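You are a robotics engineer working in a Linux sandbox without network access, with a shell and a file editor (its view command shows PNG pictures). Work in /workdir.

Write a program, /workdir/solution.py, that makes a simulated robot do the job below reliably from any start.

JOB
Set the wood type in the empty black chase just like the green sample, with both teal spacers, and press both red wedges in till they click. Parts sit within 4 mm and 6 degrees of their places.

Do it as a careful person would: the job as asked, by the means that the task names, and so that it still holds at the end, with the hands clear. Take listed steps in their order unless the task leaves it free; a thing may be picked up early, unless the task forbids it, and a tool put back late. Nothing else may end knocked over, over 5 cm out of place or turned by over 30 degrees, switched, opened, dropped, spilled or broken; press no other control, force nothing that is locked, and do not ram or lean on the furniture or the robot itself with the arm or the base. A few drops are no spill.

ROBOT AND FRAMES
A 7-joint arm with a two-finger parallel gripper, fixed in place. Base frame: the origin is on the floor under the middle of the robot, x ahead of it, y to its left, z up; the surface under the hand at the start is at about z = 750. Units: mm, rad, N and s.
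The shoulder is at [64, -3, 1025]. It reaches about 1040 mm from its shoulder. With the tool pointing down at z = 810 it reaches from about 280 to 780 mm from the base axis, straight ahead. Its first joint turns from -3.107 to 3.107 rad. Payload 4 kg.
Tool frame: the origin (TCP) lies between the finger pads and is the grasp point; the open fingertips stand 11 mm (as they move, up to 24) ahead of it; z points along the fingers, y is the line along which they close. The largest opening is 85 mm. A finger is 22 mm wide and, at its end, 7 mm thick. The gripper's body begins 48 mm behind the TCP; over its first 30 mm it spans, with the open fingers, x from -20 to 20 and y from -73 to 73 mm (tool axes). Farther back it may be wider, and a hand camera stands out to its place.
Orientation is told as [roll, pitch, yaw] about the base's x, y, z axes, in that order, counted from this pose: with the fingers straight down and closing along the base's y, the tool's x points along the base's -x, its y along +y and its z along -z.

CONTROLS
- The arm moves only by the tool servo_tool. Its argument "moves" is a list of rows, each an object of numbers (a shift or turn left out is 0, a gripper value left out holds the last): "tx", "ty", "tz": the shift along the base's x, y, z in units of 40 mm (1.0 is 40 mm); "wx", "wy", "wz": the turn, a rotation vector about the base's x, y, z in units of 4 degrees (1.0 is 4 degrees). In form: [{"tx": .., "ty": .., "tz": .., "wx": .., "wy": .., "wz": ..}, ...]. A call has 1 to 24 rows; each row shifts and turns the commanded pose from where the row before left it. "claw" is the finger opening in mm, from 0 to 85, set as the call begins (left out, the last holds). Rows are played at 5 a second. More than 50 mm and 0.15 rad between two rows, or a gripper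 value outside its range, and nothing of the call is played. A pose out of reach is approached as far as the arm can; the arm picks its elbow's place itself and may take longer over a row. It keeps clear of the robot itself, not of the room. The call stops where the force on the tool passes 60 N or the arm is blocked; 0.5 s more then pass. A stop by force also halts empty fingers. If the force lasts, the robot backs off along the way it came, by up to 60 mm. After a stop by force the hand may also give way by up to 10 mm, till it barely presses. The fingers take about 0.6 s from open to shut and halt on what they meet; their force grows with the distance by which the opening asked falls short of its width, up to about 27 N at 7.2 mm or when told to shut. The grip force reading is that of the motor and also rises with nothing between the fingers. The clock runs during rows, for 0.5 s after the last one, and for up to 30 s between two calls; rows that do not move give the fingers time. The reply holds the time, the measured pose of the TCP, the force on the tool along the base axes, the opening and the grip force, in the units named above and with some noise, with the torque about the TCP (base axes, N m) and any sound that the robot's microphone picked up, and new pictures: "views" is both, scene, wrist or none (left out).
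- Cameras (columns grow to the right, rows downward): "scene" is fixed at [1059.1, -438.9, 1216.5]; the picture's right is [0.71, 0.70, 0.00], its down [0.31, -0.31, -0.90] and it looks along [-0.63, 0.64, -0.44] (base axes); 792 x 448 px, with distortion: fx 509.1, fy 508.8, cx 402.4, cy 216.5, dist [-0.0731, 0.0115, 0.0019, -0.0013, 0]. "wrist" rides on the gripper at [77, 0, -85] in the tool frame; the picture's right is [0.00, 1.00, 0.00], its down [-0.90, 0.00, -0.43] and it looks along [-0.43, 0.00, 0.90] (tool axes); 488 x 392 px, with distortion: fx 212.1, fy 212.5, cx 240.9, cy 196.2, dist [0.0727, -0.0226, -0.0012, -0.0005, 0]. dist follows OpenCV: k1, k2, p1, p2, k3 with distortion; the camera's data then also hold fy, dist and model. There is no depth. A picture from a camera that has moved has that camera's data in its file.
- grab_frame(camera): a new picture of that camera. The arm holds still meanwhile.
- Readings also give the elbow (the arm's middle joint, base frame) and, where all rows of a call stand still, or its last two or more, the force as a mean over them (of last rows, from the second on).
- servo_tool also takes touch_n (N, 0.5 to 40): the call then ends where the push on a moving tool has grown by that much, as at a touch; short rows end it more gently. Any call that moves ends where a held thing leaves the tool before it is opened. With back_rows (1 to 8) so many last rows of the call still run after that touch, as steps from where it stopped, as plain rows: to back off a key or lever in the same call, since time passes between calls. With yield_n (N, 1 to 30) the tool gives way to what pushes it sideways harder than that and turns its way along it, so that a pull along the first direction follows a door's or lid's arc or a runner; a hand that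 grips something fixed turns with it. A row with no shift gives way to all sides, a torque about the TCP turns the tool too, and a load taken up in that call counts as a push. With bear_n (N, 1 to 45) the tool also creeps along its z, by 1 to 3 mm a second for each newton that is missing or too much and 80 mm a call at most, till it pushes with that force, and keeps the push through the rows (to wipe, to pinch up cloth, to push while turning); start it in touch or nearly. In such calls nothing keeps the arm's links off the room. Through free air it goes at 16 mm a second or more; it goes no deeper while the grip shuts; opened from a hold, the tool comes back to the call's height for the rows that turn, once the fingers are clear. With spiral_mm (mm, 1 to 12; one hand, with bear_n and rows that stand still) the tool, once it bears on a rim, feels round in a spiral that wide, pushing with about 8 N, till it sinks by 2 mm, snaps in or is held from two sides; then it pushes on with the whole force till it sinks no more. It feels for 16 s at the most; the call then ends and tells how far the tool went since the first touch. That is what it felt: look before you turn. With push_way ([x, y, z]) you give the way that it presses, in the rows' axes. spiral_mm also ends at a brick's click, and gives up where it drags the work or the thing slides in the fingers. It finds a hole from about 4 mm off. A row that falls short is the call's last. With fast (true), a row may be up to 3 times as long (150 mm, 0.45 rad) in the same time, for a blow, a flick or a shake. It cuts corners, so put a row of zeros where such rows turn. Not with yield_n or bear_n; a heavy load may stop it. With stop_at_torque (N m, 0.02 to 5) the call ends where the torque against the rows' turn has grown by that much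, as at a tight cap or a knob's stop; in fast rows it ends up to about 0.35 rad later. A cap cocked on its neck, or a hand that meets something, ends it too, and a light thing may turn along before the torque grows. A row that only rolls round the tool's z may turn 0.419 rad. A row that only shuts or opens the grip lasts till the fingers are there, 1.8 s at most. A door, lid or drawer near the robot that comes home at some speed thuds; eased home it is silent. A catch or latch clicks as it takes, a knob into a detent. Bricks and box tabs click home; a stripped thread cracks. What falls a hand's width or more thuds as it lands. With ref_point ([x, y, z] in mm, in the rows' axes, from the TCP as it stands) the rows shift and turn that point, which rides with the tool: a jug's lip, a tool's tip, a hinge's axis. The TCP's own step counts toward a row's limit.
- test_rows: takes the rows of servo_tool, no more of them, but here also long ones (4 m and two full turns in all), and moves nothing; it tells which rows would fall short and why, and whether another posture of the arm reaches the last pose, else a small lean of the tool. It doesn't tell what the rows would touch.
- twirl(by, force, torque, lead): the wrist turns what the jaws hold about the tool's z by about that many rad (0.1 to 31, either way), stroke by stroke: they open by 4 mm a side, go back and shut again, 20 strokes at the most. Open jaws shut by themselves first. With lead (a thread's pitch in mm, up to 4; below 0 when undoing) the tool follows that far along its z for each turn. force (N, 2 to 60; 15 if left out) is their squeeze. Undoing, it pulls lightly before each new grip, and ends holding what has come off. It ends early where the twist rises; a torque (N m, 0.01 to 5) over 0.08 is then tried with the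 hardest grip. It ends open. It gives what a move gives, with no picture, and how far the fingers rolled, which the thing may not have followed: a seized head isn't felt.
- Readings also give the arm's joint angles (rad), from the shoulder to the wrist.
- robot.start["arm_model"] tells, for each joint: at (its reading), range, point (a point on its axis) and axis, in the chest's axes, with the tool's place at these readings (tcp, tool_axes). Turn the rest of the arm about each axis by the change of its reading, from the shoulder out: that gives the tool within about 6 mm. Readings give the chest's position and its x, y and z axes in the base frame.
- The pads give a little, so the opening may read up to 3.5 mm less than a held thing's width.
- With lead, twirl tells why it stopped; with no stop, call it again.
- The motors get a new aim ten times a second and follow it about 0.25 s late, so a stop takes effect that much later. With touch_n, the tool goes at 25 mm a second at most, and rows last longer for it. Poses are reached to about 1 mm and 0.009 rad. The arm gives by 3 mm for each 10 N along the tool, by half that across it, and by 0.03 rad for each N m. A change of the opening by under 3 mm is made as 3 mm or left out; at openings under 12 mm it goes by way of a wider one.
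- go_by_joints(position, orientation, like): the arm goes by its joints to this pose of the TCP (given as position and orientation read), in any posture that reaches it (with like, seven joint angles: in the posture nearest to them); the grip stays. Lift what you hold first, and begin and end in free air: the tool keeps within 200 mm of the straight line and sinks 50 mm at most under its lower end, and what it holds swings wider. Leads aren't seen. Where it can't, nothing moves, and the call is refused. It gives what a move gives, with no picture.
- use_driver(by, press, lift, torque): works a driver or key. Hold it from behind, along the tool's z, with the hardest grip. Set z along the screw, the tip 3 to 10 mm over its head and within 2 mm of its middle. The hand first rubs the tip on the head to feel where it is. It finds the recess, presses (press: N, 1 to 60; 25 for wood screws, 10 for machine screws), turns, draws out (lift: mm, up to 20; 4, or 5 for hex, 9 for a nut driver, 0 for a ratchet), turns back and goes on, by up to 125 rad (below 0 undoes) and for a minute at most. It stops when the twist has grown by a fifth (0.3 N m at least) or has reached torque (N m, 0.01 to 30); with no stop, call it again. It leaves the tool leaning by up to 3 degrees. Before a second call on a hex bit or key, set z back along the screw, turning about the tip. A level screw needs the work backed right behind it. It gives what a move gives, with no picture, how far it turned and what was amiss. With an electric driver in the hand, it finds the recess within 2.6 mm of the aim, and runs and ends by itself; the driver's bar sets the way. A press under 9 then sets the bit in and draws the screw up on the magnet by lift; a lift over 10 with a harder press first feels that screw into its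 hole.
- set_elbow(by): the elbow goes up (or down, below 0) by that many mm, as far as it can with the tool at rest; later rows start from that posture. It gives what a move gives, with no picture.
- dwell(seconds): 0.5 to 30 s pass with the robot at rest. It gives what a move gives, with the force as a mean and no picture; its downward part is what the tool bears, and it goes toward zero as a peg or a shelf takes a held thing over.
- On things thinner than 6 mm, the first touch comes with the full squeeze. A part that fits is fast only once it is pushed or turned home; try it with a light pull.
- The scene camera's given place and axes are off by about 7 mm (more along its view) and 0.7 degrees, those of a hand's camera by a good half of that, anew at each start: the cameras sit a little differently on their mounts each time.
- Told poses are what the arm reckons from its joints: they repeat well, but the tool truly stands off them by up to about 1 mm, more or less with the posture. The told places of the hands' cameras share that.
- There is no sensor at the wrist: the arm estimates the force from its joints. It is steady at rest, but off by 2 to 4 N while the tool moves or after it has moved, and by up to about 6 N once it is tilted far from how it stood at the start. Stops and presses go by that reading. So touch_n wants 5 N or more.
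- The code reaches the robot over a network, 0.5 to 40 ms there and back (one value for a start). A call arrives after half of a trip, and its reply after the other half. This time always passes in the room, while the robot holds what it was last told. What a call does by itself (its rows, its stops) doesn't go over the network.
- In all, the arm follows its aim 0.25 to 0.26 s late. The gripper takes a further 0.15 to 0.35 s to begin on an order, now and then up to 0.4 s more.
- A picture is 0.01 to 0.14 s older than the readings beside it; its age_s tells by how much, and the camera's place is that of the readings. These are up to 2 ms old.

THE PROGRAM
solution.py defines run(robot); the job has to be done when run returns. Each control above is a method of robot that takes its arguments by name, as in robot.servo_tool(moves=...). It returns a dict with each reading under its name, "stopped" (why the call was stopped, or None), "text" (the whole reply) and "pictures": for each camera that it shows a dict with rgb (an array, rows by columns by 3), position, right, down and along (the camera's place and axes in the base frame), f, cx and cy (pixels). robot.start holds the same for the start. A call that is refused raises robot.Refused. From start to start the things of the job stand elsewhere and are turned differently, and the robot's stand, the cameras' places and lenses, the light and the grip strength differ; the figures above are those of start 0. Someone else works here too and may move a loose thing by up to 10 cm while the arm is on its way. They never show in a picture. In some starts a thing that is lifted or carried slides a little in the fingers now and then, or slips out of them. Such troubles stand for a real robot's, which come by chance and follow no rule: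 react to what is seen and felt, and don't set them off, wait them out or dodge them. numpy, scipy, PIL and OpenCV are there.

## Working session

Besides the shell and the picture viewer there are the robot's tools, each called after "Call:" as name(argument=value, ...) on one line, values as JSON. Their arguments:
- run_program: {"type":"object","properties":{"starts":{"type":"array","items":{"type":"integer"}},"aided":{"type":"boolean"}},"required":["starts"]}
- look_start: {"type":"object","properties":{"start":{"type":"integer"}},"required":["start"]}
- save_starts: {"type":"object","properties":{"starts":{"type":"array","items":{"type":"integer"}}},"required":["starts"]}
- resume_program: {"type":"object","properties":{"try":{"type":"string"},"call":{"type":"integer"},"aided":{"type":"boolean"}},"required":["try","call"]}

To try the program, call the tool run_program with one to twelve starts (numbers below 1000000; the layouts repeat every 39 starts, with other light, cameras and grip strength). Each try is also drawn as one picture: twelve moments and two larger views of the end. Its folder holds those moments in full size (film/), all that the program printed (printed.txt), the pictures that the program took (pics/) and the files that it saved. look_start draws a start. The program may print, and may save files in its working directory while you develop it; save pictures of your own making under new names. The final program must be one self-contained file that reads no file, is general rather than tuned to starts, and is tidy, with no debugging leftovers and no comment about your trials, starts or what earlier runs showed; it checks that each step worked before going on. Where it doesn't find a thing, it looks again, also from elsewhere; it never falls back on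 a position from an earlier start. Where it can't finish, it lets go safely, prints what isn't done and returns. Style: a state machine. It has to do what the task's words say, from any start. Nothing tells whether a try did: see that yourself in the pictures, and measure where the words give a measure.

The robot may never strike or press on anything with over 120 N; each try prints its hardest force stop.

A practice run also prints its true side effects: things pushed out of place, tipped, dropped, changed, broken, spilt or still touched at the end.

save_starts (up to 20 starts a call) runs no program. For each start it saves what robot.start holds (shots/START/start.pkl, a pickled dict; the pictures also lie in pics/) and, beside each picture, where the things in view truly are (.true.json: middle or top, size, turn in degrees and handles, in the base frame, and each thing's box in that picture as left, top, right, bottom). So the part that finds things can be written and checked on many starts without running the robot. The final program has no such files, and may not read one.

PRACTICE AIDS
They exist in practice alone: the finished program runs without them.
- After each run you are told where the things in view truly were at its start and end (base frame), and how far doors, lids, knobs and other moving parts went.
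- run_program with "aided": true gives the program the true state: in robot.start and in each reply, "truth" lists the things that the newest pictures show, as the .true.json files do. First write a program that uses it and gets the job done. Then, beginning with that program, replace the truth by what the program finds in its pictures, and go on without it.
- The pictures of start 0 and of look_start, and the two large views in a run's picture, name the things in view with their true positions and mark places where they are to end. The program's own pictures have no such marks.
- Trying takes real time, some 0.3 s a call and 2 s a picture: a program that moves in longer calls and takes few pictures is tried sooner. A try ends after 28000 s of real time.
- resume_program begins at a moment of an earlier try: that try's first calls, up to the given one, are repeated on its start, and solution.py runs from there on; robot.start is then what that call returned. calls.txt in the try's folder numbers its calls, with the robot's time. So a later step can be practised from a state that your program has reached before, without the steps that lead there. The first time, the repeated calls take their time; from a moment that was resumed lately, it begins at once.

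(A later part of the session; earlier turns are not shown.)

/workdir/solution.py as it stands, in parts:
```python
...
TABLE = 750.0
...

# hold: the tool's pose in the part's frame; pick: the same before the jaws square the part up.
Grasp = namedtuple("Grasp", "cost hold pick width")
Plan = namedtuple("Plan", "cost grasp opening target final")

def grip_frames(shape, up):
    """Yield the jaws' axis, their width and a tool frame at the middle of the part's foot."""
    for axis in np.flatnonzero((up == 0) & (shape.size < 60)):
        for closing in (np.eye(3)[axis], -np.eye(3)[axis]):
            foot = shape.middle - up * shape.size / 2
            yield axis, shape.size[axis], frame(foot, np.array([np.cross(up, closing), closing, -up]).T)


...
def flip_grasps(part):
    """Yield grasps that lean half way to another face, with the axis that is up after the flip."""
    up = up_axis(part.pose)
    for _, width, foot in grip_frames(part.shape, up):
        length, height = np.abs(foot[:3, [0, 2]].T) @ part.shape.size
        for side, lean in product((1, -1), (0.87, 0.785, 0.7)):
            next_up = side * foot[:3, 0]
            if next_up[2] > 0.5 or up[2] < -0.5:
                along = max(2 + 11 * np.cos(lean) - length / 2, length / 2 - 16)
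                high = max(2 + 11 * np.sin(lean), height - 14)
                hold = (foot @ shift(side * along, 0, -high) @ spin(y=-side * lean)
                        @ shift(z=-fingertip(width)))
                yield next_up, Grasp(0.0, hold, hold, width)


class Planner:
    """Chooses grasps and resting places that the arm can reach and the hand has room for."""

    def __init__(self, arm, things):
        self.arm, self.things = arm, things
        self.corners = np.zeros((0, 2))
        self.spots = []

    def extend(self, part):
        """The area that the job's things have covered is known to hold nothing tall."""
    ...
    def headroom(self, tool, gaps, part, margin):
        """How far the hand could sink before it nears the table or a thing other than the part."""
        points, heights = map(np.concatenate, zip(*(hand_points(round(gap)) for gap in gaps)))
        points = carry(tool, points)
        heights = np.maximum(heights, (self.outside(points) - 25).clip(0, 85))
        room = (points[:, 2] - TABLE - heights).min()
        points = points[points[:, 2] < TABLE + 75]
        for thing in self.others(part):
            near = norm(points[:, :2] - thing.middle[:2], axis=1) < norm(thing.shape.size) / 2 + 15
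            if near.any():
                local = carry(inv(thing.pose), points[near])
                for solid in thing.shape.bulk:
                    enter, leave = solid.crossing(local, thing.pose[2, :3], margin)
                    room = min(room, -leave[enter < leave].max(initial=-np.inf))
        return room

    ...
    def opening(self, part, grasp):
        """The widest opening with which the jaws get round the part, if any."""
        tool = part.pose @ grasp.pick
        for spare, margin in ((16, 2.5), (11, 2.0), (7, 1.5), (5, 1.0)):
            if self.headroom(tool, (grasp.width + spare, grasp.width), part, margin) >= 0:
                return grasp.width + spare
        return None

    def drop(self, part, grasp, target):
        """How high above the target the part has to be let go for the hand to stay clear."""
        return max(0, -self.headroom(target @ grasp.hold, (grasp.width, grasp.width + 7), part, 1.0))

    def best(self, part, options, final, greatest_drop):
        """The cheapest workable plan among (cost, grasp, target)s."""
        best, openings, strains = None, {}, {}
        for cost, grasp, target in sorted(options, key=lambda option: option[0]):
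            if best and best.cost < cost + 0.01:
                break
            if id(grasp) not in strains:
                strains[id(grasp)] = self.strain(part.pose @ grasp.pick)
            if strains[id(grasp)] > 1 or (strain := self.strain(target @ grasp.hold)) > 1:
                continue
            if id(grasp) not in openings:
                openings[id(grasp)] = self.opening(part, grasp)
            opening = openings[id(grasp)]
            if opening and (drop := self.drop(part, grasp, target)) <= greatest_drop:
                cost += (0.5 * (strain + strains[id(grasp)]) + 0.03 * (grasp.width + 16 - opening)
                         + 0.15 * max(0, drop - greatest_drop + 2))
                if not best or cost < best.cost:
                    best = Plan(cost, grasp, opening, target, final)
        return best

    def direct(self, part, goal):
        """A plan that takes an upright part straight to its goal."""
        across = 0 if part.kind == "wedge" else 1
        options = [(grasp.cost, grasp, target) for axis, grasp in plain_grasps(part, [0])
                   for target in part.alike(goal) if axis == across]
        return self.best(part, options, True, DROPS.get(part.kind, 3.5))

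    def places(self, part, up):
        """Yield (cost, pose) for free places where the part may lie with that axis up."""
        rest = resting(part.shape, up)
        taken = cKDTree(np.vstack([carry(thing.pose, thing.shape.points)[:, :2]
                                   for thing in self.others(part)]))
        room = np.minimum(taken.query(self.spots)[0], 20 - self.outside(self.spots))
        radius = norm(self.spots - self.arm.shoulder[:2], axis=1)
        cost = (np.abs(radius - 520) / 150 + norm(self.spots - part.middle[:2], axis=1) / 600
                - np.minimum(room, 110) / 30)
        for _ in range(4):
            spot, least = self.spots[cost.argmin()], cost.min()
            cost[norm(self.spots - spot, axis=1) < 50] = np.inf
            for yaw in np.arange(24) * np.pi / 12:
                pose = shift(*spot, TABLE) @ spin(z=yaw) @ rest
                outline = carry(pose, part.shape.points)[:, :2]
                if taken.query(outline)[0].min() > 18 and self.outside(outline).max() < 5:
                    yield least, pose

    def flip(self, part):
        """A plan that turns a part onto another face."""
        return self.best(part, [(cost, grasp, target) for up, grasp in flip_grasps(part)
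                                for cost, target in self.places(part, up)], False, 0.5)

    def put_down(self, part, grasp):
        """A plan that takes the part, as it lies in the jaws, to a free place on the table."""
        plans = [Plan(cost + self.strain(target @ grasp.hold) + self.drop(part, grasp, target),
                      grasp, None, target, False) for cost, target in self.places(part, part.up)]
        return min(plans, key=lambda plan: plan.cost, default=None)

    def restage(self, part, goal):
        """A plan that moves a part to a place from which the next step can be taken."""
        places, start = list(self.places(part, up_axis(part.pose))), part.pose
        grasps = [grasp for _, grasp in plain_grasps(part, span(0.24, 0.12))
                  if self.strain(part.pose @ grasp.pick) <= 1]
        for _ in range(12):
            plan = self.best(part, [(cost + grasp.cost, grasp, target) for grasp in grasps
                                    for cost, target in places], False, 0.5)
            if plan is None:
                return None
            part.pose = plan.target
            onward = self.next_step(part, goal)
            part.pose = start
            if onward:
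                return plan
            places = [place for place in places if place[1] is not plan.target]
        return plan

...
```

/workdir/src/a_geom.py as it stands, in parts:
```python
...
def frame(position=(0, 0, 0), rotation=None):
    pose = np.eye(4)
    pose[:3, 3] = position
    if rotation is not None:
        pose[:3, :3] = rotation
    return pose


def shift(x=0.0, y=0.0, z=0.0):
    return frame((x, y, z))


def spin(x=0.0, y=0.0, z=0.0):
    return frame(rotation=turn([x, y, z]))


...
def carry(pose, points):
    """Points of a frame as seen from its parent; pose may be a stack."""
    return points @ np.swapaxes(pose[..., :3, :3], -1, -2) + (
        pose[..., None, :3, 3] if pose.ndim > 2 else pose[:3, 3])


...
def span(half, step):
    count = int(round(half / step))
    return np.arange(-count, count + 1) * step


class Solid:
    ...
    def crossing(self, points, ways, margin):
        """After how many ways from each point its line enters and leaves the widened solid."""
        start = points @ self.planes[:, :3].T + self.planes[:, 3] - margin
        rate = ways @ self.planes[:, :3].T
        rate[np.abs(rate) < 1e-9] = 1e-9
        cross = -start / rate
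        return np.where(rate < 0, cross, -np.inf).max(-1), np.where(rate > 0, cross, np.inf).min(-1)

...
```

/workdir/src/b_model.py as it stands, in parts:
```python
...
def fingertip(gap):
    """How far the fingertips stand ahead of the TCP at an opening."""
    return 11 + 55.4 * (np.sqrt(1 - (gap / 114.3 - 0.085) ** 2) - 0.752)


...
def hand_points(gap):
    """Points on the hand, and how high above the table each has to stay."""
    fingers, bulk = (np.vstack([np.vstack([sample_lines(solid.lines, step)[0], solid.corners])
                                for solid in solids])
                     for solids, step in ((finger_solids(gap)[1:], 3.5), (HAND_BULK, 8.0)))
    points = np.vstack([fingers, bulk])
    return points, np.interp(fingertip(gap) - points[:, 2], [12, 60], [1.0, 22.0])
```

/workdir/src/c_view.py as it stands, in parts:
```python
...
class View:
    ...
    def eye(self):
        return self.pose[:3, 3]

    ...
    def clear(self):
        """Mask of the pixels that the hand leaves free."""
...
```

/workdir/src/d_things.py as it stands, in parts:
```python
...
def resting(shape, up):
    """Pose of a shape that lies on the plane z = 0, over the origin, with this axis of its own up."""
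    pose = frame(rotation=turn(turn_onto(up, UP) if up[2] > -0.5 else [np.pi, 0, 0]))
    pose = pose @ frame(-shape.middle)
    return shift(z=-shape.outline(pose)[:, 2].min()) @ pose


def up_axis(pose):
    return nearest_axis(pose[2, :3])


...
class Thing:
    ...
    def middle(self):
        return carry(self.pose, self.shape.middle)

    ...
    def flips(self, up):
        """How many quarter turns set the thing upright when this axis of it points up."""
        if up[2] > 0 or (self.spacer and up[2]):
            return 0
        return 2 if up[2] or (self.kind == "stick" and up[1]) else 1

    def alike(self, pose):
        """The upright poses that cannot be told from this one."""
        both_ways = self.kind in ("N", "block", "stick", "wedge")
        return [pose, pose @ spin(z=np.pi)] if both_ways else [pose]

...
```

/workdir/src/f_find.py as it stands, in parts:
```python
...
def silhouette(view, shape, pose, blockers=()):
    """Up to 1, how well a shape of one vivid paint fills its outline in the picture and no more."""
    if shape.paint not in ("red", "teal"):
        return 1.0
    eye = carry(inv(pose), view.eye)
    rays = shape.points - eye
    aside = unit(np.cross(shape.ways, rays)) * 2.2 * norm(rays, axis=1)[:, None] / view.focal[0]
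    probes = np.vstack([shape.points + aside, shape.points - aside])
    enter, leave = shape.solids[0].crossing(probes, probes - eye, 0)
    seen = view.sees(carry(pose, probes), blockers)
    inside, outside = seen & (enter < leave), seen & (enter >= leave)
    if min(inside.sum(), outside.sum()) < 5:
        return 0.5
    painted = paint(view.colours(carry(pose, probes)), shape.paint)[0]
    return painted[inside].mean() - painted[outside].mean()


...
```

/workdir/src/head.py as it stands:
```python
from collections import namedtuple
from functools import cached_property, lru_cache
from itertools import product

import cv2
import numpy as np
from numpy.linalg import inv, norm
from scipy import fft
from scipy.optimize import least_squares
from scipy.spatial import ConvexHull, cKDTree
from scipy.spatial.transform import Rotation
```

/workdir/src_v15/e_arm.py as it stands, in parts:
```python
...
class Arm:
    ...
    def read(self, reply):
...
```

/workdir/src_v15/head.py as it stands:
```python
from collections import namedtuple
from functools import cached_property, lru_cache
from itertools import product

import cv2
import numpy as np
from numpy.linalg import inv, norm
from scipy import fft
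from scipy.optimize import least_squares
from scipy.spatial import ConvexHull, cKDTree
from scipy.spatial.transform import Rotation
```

View /workdir/tmp/a.png

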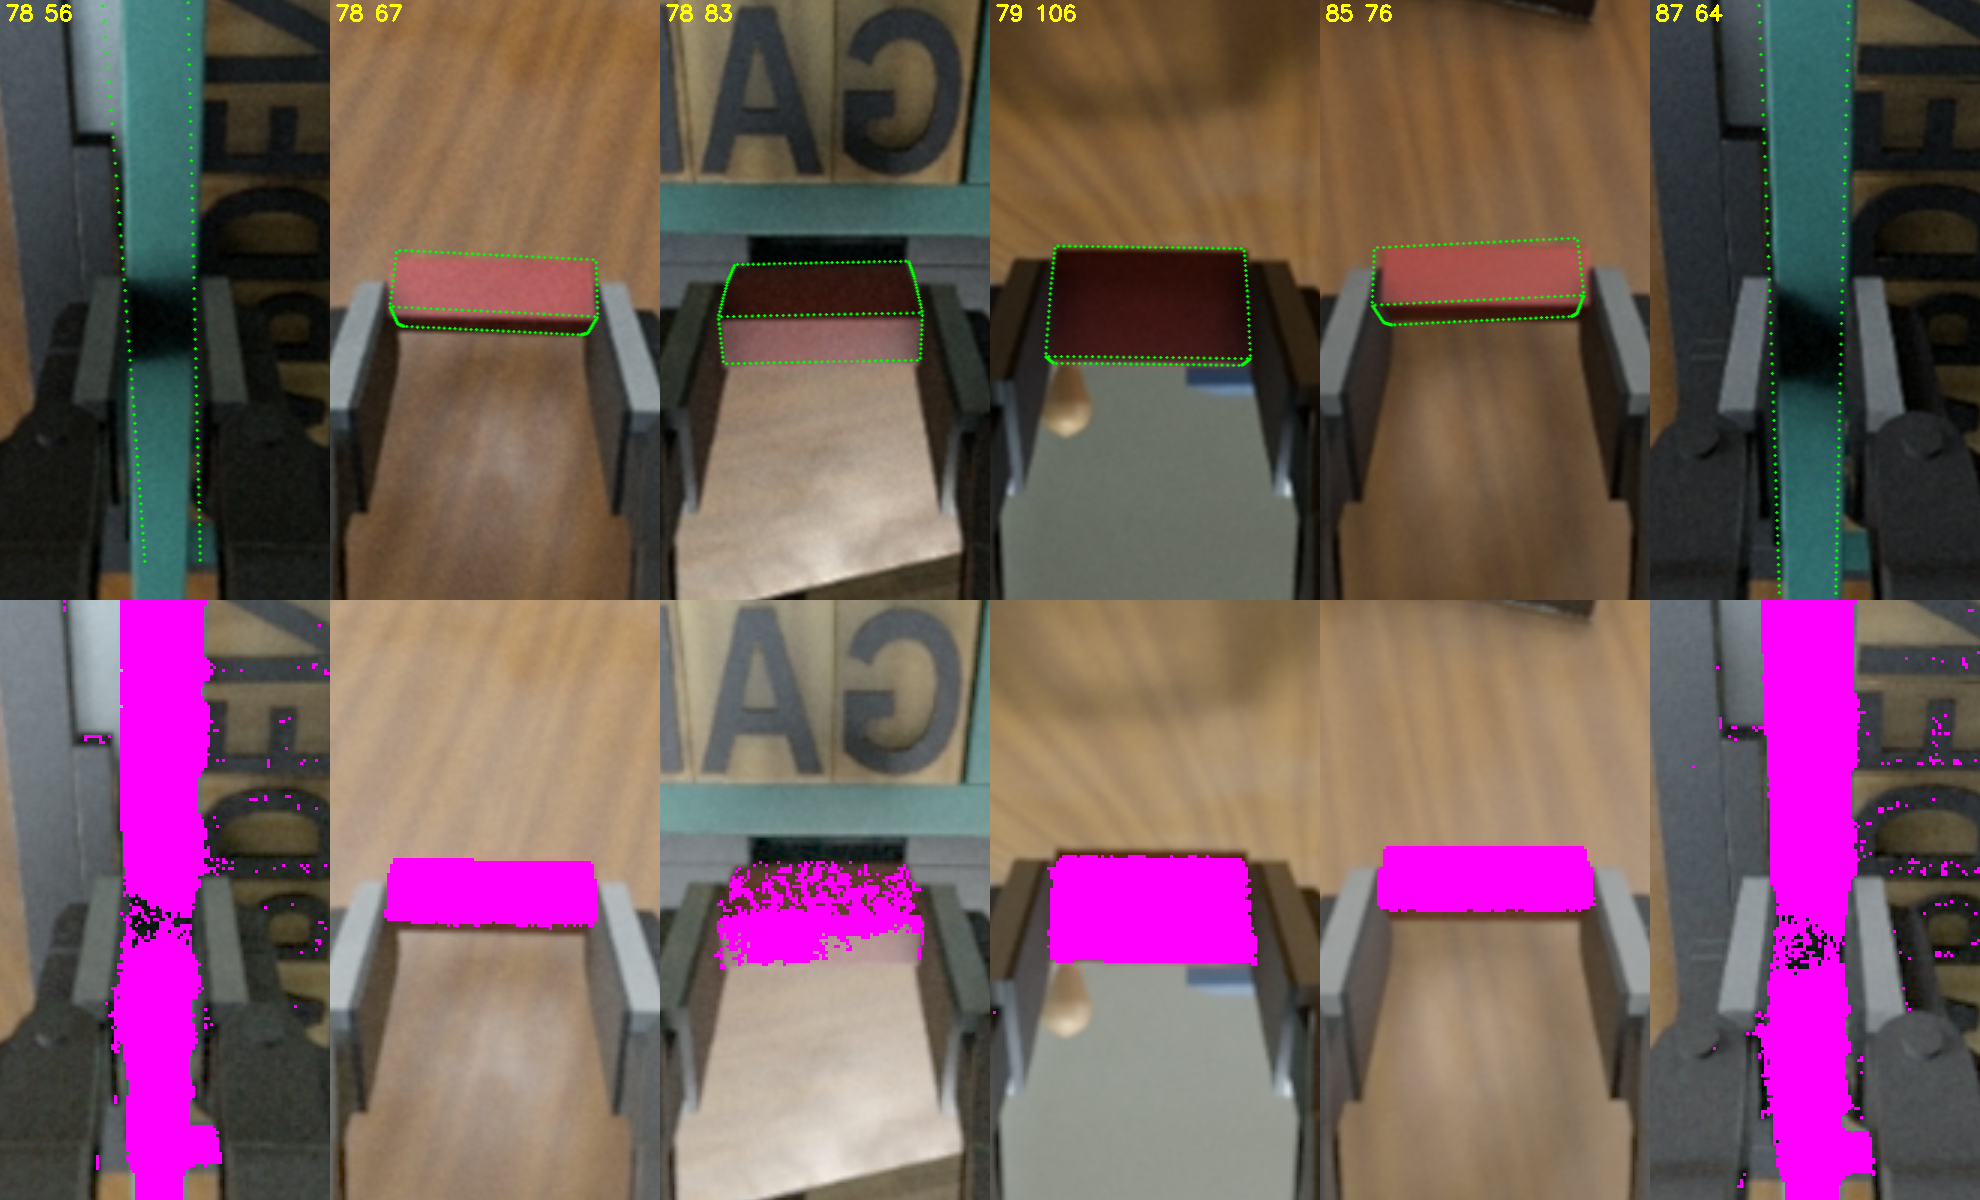

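```bash
cd /workdir && python - <<'E'
def sub(f,a,b):
    s=open('src/'+f).read(); assert s.count(a)==1,(f,a,s.count(a)); open('src/'+f,'w').write(s.replace(a,b))
sub('f_find.py','* 2.2 * norm(rays','* 3.0 * norm(rays')
E
cat > src/g_plan.py <<'E'
# ---------------------------------------------------------------- planning

HOVER = 36.0                # a held part's foot stays this high above the table on its way
GRIP_DEPTHS = {"stick": 5.5, "wedge": 8.0, "block": 8.5}
DROPS = {"stick": 10.6, "wedge": 9.0}       # how far a part may slide down to the bed by itself
PLAY = 2.5                  # how far a part may lie off its planned place in the jaws

# hold: the tool's pose in the part's frame; pick: the same before the jaws square the part up.
Grasp = namedtuple("Grasp", "cost hold pick width")
Plan = namedtuple("Plan", "cost grasp opening target final")


def grip_frames(shape, up):
    """Yield the jaws' axis, their width and a tool frame at the middle of the part's foot."""
    foot = shape.middle - up * shape.size / 2
    for axis in np.flatnonzero((up == 0) & (shape.size < 60)):
        for closing in (np.eye(3)[axis], -np.eye(3)[axis]):
            axes = np.array([np.cross(up, closing), closing, -up]).T
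            yield axis, shape.size[axis], frame(foot, axes)


def plain_grasps(part, sways):
    """Yield grasps from above, leaning about the jaws' axis and, by the sways, across it."""
    up = up_axis(part.pose)
    height = np.abs(up) @ part.shape.size
    depth = min(GRIP_DEPTHS.get(part.kind, 11.5), height - 3)
    for axis, width, foot in grip_frames(part.shape, up):
        length = np.abs(foot[:3, 0]) @ part.shape.size
        best, offsets = (8, (8, 0, -8, 30, -30, 70, -70)) if length > 100 else (0, span(7.5, 1.5))
        back = shift(z=-fingertip(width))
        for share, lean, offset in product((1, 0.68), span(0.45, 0.09), offsets):
            tips = foot @ shift(offset, 0, share * depth - height - 11 * abs(np.sin(lean)))
            tips = tips @ spin(y=lean)
            cost = (3 * abs(lean) + 6 * (1 - share)
                    + 0.5 * abs(offset - best - 8 * np.sin(lean)) / length ** 0.7)
            for sway in sways:
                yield axis, Grasp(cost + 8 * abs(sway), tips @ back, tips @ spin(x=sway) @ back, width)


def flip_grasps(part):
    """Yield grasps that lean half way to another face, with the axis that is up after the flip."""
    up = up_axis(part.pose)
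    for _, width, foot in grip_frames(part.shape, up):
        length, height = np.abs(foot[:3, [0, 2]].T) @ part.shape.size
        for side, lean in product((1, -1), (0.87, 0.785, 0.7)):
            next_up = side * foot[:3, 0]
            if part.flips(next_up) < part.flips(up):
                along = np.clip(length / 2 - 16, 2 + 11 * np.cos(lean) - length / 2, 8)
                high = np.clip(height - 14, 2 + 11 * np.sin(lean), height / 2 + 8)
                hold = (foot @ shift(side * along, 0, -high) @ spin(y=-side * lean)
                        @ shift(z=-fingertip(width)))
                yield next_up, Grasp(0.0, hold, hold, width)


class Planner:
    """Chooses grasps and resting places that the arm can reach and the hand has room for."""

    def __init__(self, arm, things):
        self.arm, self.things = arm, things
        self.corners = np.zeros((0, 2))     # of the area that the job's things have covered
        self.fence = None                   # that area's sides
        self.spots = None                   # bare places within it

    def extend(self, part):
        self.corners = np.vstack([self.corners, part.shape.outline(part.pose)[:, :2]])
        hull = ConvexHull(self.corners)
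        self.corners, self.fence = self.corners[hull.vertices], hull.equations

    def outside(self, points):
        """How far the points lie outside the job's area, where other things may stand tall."""
        return (points[..., :2] @ self.fence[:, :2].T + self.fence[:, 2]).max(-1)

    def others(self, part):
        return [thing for thing in self.things if thing is not part and thing.pose is not None]

    def transit(self):
        """The empty hand's height on its way."""
        return max([TABLE + 105] + [thing.top + 45 for thing in self.others(None)])

    def clearance(self, part, target):
        """The height at which a held part's foot passes over all that lies near its way."""
        way = cKDTree(np.linspace(part.middle, carry(target, part.shape.middle), 50)[:, :2])
        tops = [thing.top + 7 for thing in self.others(part)
                if way.query(carry(thing.pose, thing.shape.points)[:, :2])[0].min()
                < part.shape.radius + 20]
        return max([TABLE + HOVER] + tops) + 8 * (part.kind == "stick")

    def headroom(self, tool, gaps, part, margin):
        """How far the hand could sink before it nears the table or a thing other than the part."""
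        points, heights = map(np.concatenate, zip(*(hand_points(round(gap)) for gap in gaps)))
        points = carry(tool, points)
        heights = np.maximum(heights, (self.outside(points) - 25).clip(0, 85))
        room = (points[:, 2] - TABLE - heights).min()
        for thing in self.others(part):
            near = points[points[:, 2] < thing.top + 25]
            near = near[norm(near[:, :2] - thing.middle[:2], axis=1) < thing.shape.radius + 5]
            if len(near):
                local = carry(inv(thing.pose), near)
                for solid in thing.shape.bulk:
                    enter, leave = solid.crossing(local, thing.pose[2, :3], margin)
                    room = min(room, -leave[enter < leave].max(initial=-np.inf))
        return room

    def strain(self, tool):
        return max(self.arm.strain(tool), self.arm.strain(shift(z=HOVER) @ tool))

    def opening(self, part, grasp):
        """The widest opening with which the jaws get round the part, if any."""
        tool, opening = part.pose @ grasp.pick, None
        for spare, margin in ((5, 1.0), (7, 1.5), (11, 2.0), (16, 2.5)):
            if self.headroom(tool, (grasp.width + spare, grasp.width), part, margin) < 0:
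                break
            opening = grasp.width + spare
        return opening

    def drop(self, part, grasp, target, plays=(0,)):
        """How high above the target the part has to be let go for the hand to stay clear."""
        gaps = grasp.width, grasp.width + 7
        return max(0, *(-self.headroom(target @ shift(play) @ grasp.hold, gaps, part, 1.0)
                        for play in plays))

    def best(self, part, options, final, greatest_drop):
        """The cheapest workable plan among (cost, grasp, target)s."""
        best, openings = None, {}
        for cost, grasp, target in sorted(options, key=lambda option: option[0]):
            if best and best.cost < cost + 0.01:
                break
            if id(grasp) not in openings:
                strain = self.strain(part.pose @ grasp.pick)
                openings[id(grasp)] = strain, strain <= 1 and self.opening(part, grasp)
            first, opening = openings[id(grasp)]
            if not opening or (second := self.strain(target @ grasp.hold)) > 1:
                continue
            drop = self.drop(part, grasp, target, (-PLAY, PLAY) if final else (0,))
            cost += (0.5 * (first + second) + 0.03 * (grasp.width + 16 - opening)
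                     + 0.15 * max(0, drop - greatest_drop + 2))
            if drop <= greatest_drop and (not best or cost < best.cost):
                best = Plan(cost, grasp, opening, target, final)
        return best

    def direct(self, part, goal):
        """A plan that takes an upright part straight to its goal."""
        across = 0 if part.kind == "wedge" else 1
        options = [(grasp.cost, grasp, target) for axis, grasp in plain_grasps(part, [0])
                   for target in part.alike(goal) if axis == across and grasp.cost < 3]
        return self.best(part, options, True, DROPS.get(part.kind, 3.5))

    def places(self, part, up):
        """Yield (cost, pose) for free places where the part may lie with that axis up."""
        rest = resting(part.shape, up)
        taken = cKDTree(np.vstack([carry(thing.pose, thing.shape.points)[:, :2]
                                   for thing in self.others(part)]))
        room = np.minimum(taken.query(self.spots)[0], 20 - self.outside(self.spots))
        radius = norm(self.spots - self.arm.shoulder[:2], axis=1)
        cost = (np.abs(radius - 520) / 150 + norm(self.spots - part.middle[:2], axis=1) / 600
                - np.minimum(room, 110) / 30)
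        for _ in range(4):
            spot, least = self.spots[cost.argmin()], cost.min()
            cost[norm(self.spots - spot, axis=1) < 50] = np.inf
            for yaw in np.arange(24) * np.pi / 12:
                pose = shift(*spot, TABLE) @ spin(z=yaw) @ rest
                outline = carry(pose, part.shape.points)[:, :2]
                if taken.query(outline)[0].min() > 18 and self.outside(outline).max() < 5:
                    yield least, pose

    def strike(self, point):
        """Give up the spots round a point."""
        self.spots = self.spots[norm(self.spots - point[:2], axis=1) > 45]

    def flip(self, part):
        """A plan that turns a part onto another face."""
        return self.best(part, [(cost, grasp, target) for up, grasp in flip_grasps(part)
                                for cost, target in self.places(part, up)], False, 0.5)

    def put_down(self, part, grasp):
        """A plan that takes the part, as it lies in the jaws, to a free place on the table."""
        plans = [Plan(cost + self.strain(target @ grasp.hold) + self.drop(part, grasp, target),
                      grasp, None, target, False)
                 for cost, target in self.places(part, up_axis(part.pose))]
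        return min(plans, key=lambda plan: plan.cost, default=None)

    def restage(self, part, goal):
        """A plan that moves a part to a place from which the next step can be taken."""
        places, start = list(self.places(part, up_axis(part.pose))), part.pose
        grasps = sorted((grasp for _, grasp in plain_grasps(part, span(0.36, 0.12))),
                        key=lambda grasp: grasp.cost)
        grasps = list(islice((grasp for grasp in grasps if self.strain(start @ grasp.pick) <= 1
                              and self.opening(part, grasp)), 60))
        plan = None
        for _ in range(12):
            plan = self.best(part, [(cost + grasp.cost, grasp, target) for grasp in grasps
                                    for cost, target in places], False, 0.5) or plan
            if plan is None:
                break
            part.pose = plan.target
            onward = self.next_step(part, goal)
            part.pose = start
            if onward:
                break
            places = [place for place in places if place[1] is not plan.target]
        return plan

    def next_step(self, part, goal):
        return self.flip(part) if part.flips(up_axis(part.pose)) else self.direct(part, goal)
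E
sed -i 's/from itertools import product/from itertools import islice, product/' src/head.py; cat tmp/plantest.py
```

```text
exec(open('/workdir/tmp/common.py').read())
class R: pass
def mk(s):
    r=R(); r.start=pickle.load(open(f'/workdir/shots/{s}/start.pkl','rb')); return Arm(r)
order=list('SNEDRAG')+['block']
for s in map(int,sys.argv[1:]):
    arm=mk(s); T=truth(s); th=[]
    for n,P in T:
        t=Thing(n); t.pose=P; th.append(t)
    ch=[t for t in th if t.kind=='chase'][0]
    for t in lay.things(s):
        if 'sample' in t['name']:
            u=Thing('sample'); u.pose=shift(*t['centre'][:2],750)@spin(z=np.radians(t['yaw'])); th.append(u)
    pl=Planner(arm,th)
    for t in th:
        if t.kind!='sample': pl.extend(t)
    g=grid(np.arange(0,900,15.),np.arange(-400,800,15.)); pl.spots=g[pl.outside(g)<-20]
    pl.spots=np.array([p for p in pl.spots if not ch.covers(np.r_[p,755],0)])
    x=-END; seq=[]
    for k in order:
        t=[t for t in th if t.kind==k]
        w=SHAPES[k].size[0]
        if t: t[0].goal=shift(x+w/2,14.3,BED); seq.append(t[0])
        x+=w+.12
    for t in th:
        if t.kind=='stick': t.goal=shift(0,-14.5,BED); seq.append(t)
    for t,x in zip([t for t in th if t.kind=='wedge'],POCKETS): t.goal=shift(x,-27.9,BED); seq.append(t)
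    out=[];t0=time.time()
    for t in seq:
        o=t.kind[:2]+':'
        for it in range(4):
            p=pl.plan(t,ch.pose@t.goal)
            if p is None: o+='FAIL'; t.pose=ch.pose@t.goal; break
            ln=norm(arm.decompose(t.pose@p.grasp.pick)[1])
            o+=('' if p.final else 'F' if abs(p.target[2,:3]@t.pose[2,:3])<.5 else 'R')+('%d'%np.degrees(ln) if ln>.02 else '')+('o%d'%(p.opening-p.grasp.width) if p.opening-p.grasp.width<15 else '')+'.'
            t.pose=p.target
            if p.final: break
        out.append(o)
    print(s,' '.join(out),'%.0fs'%(time.time()-t0),flush=True)
```

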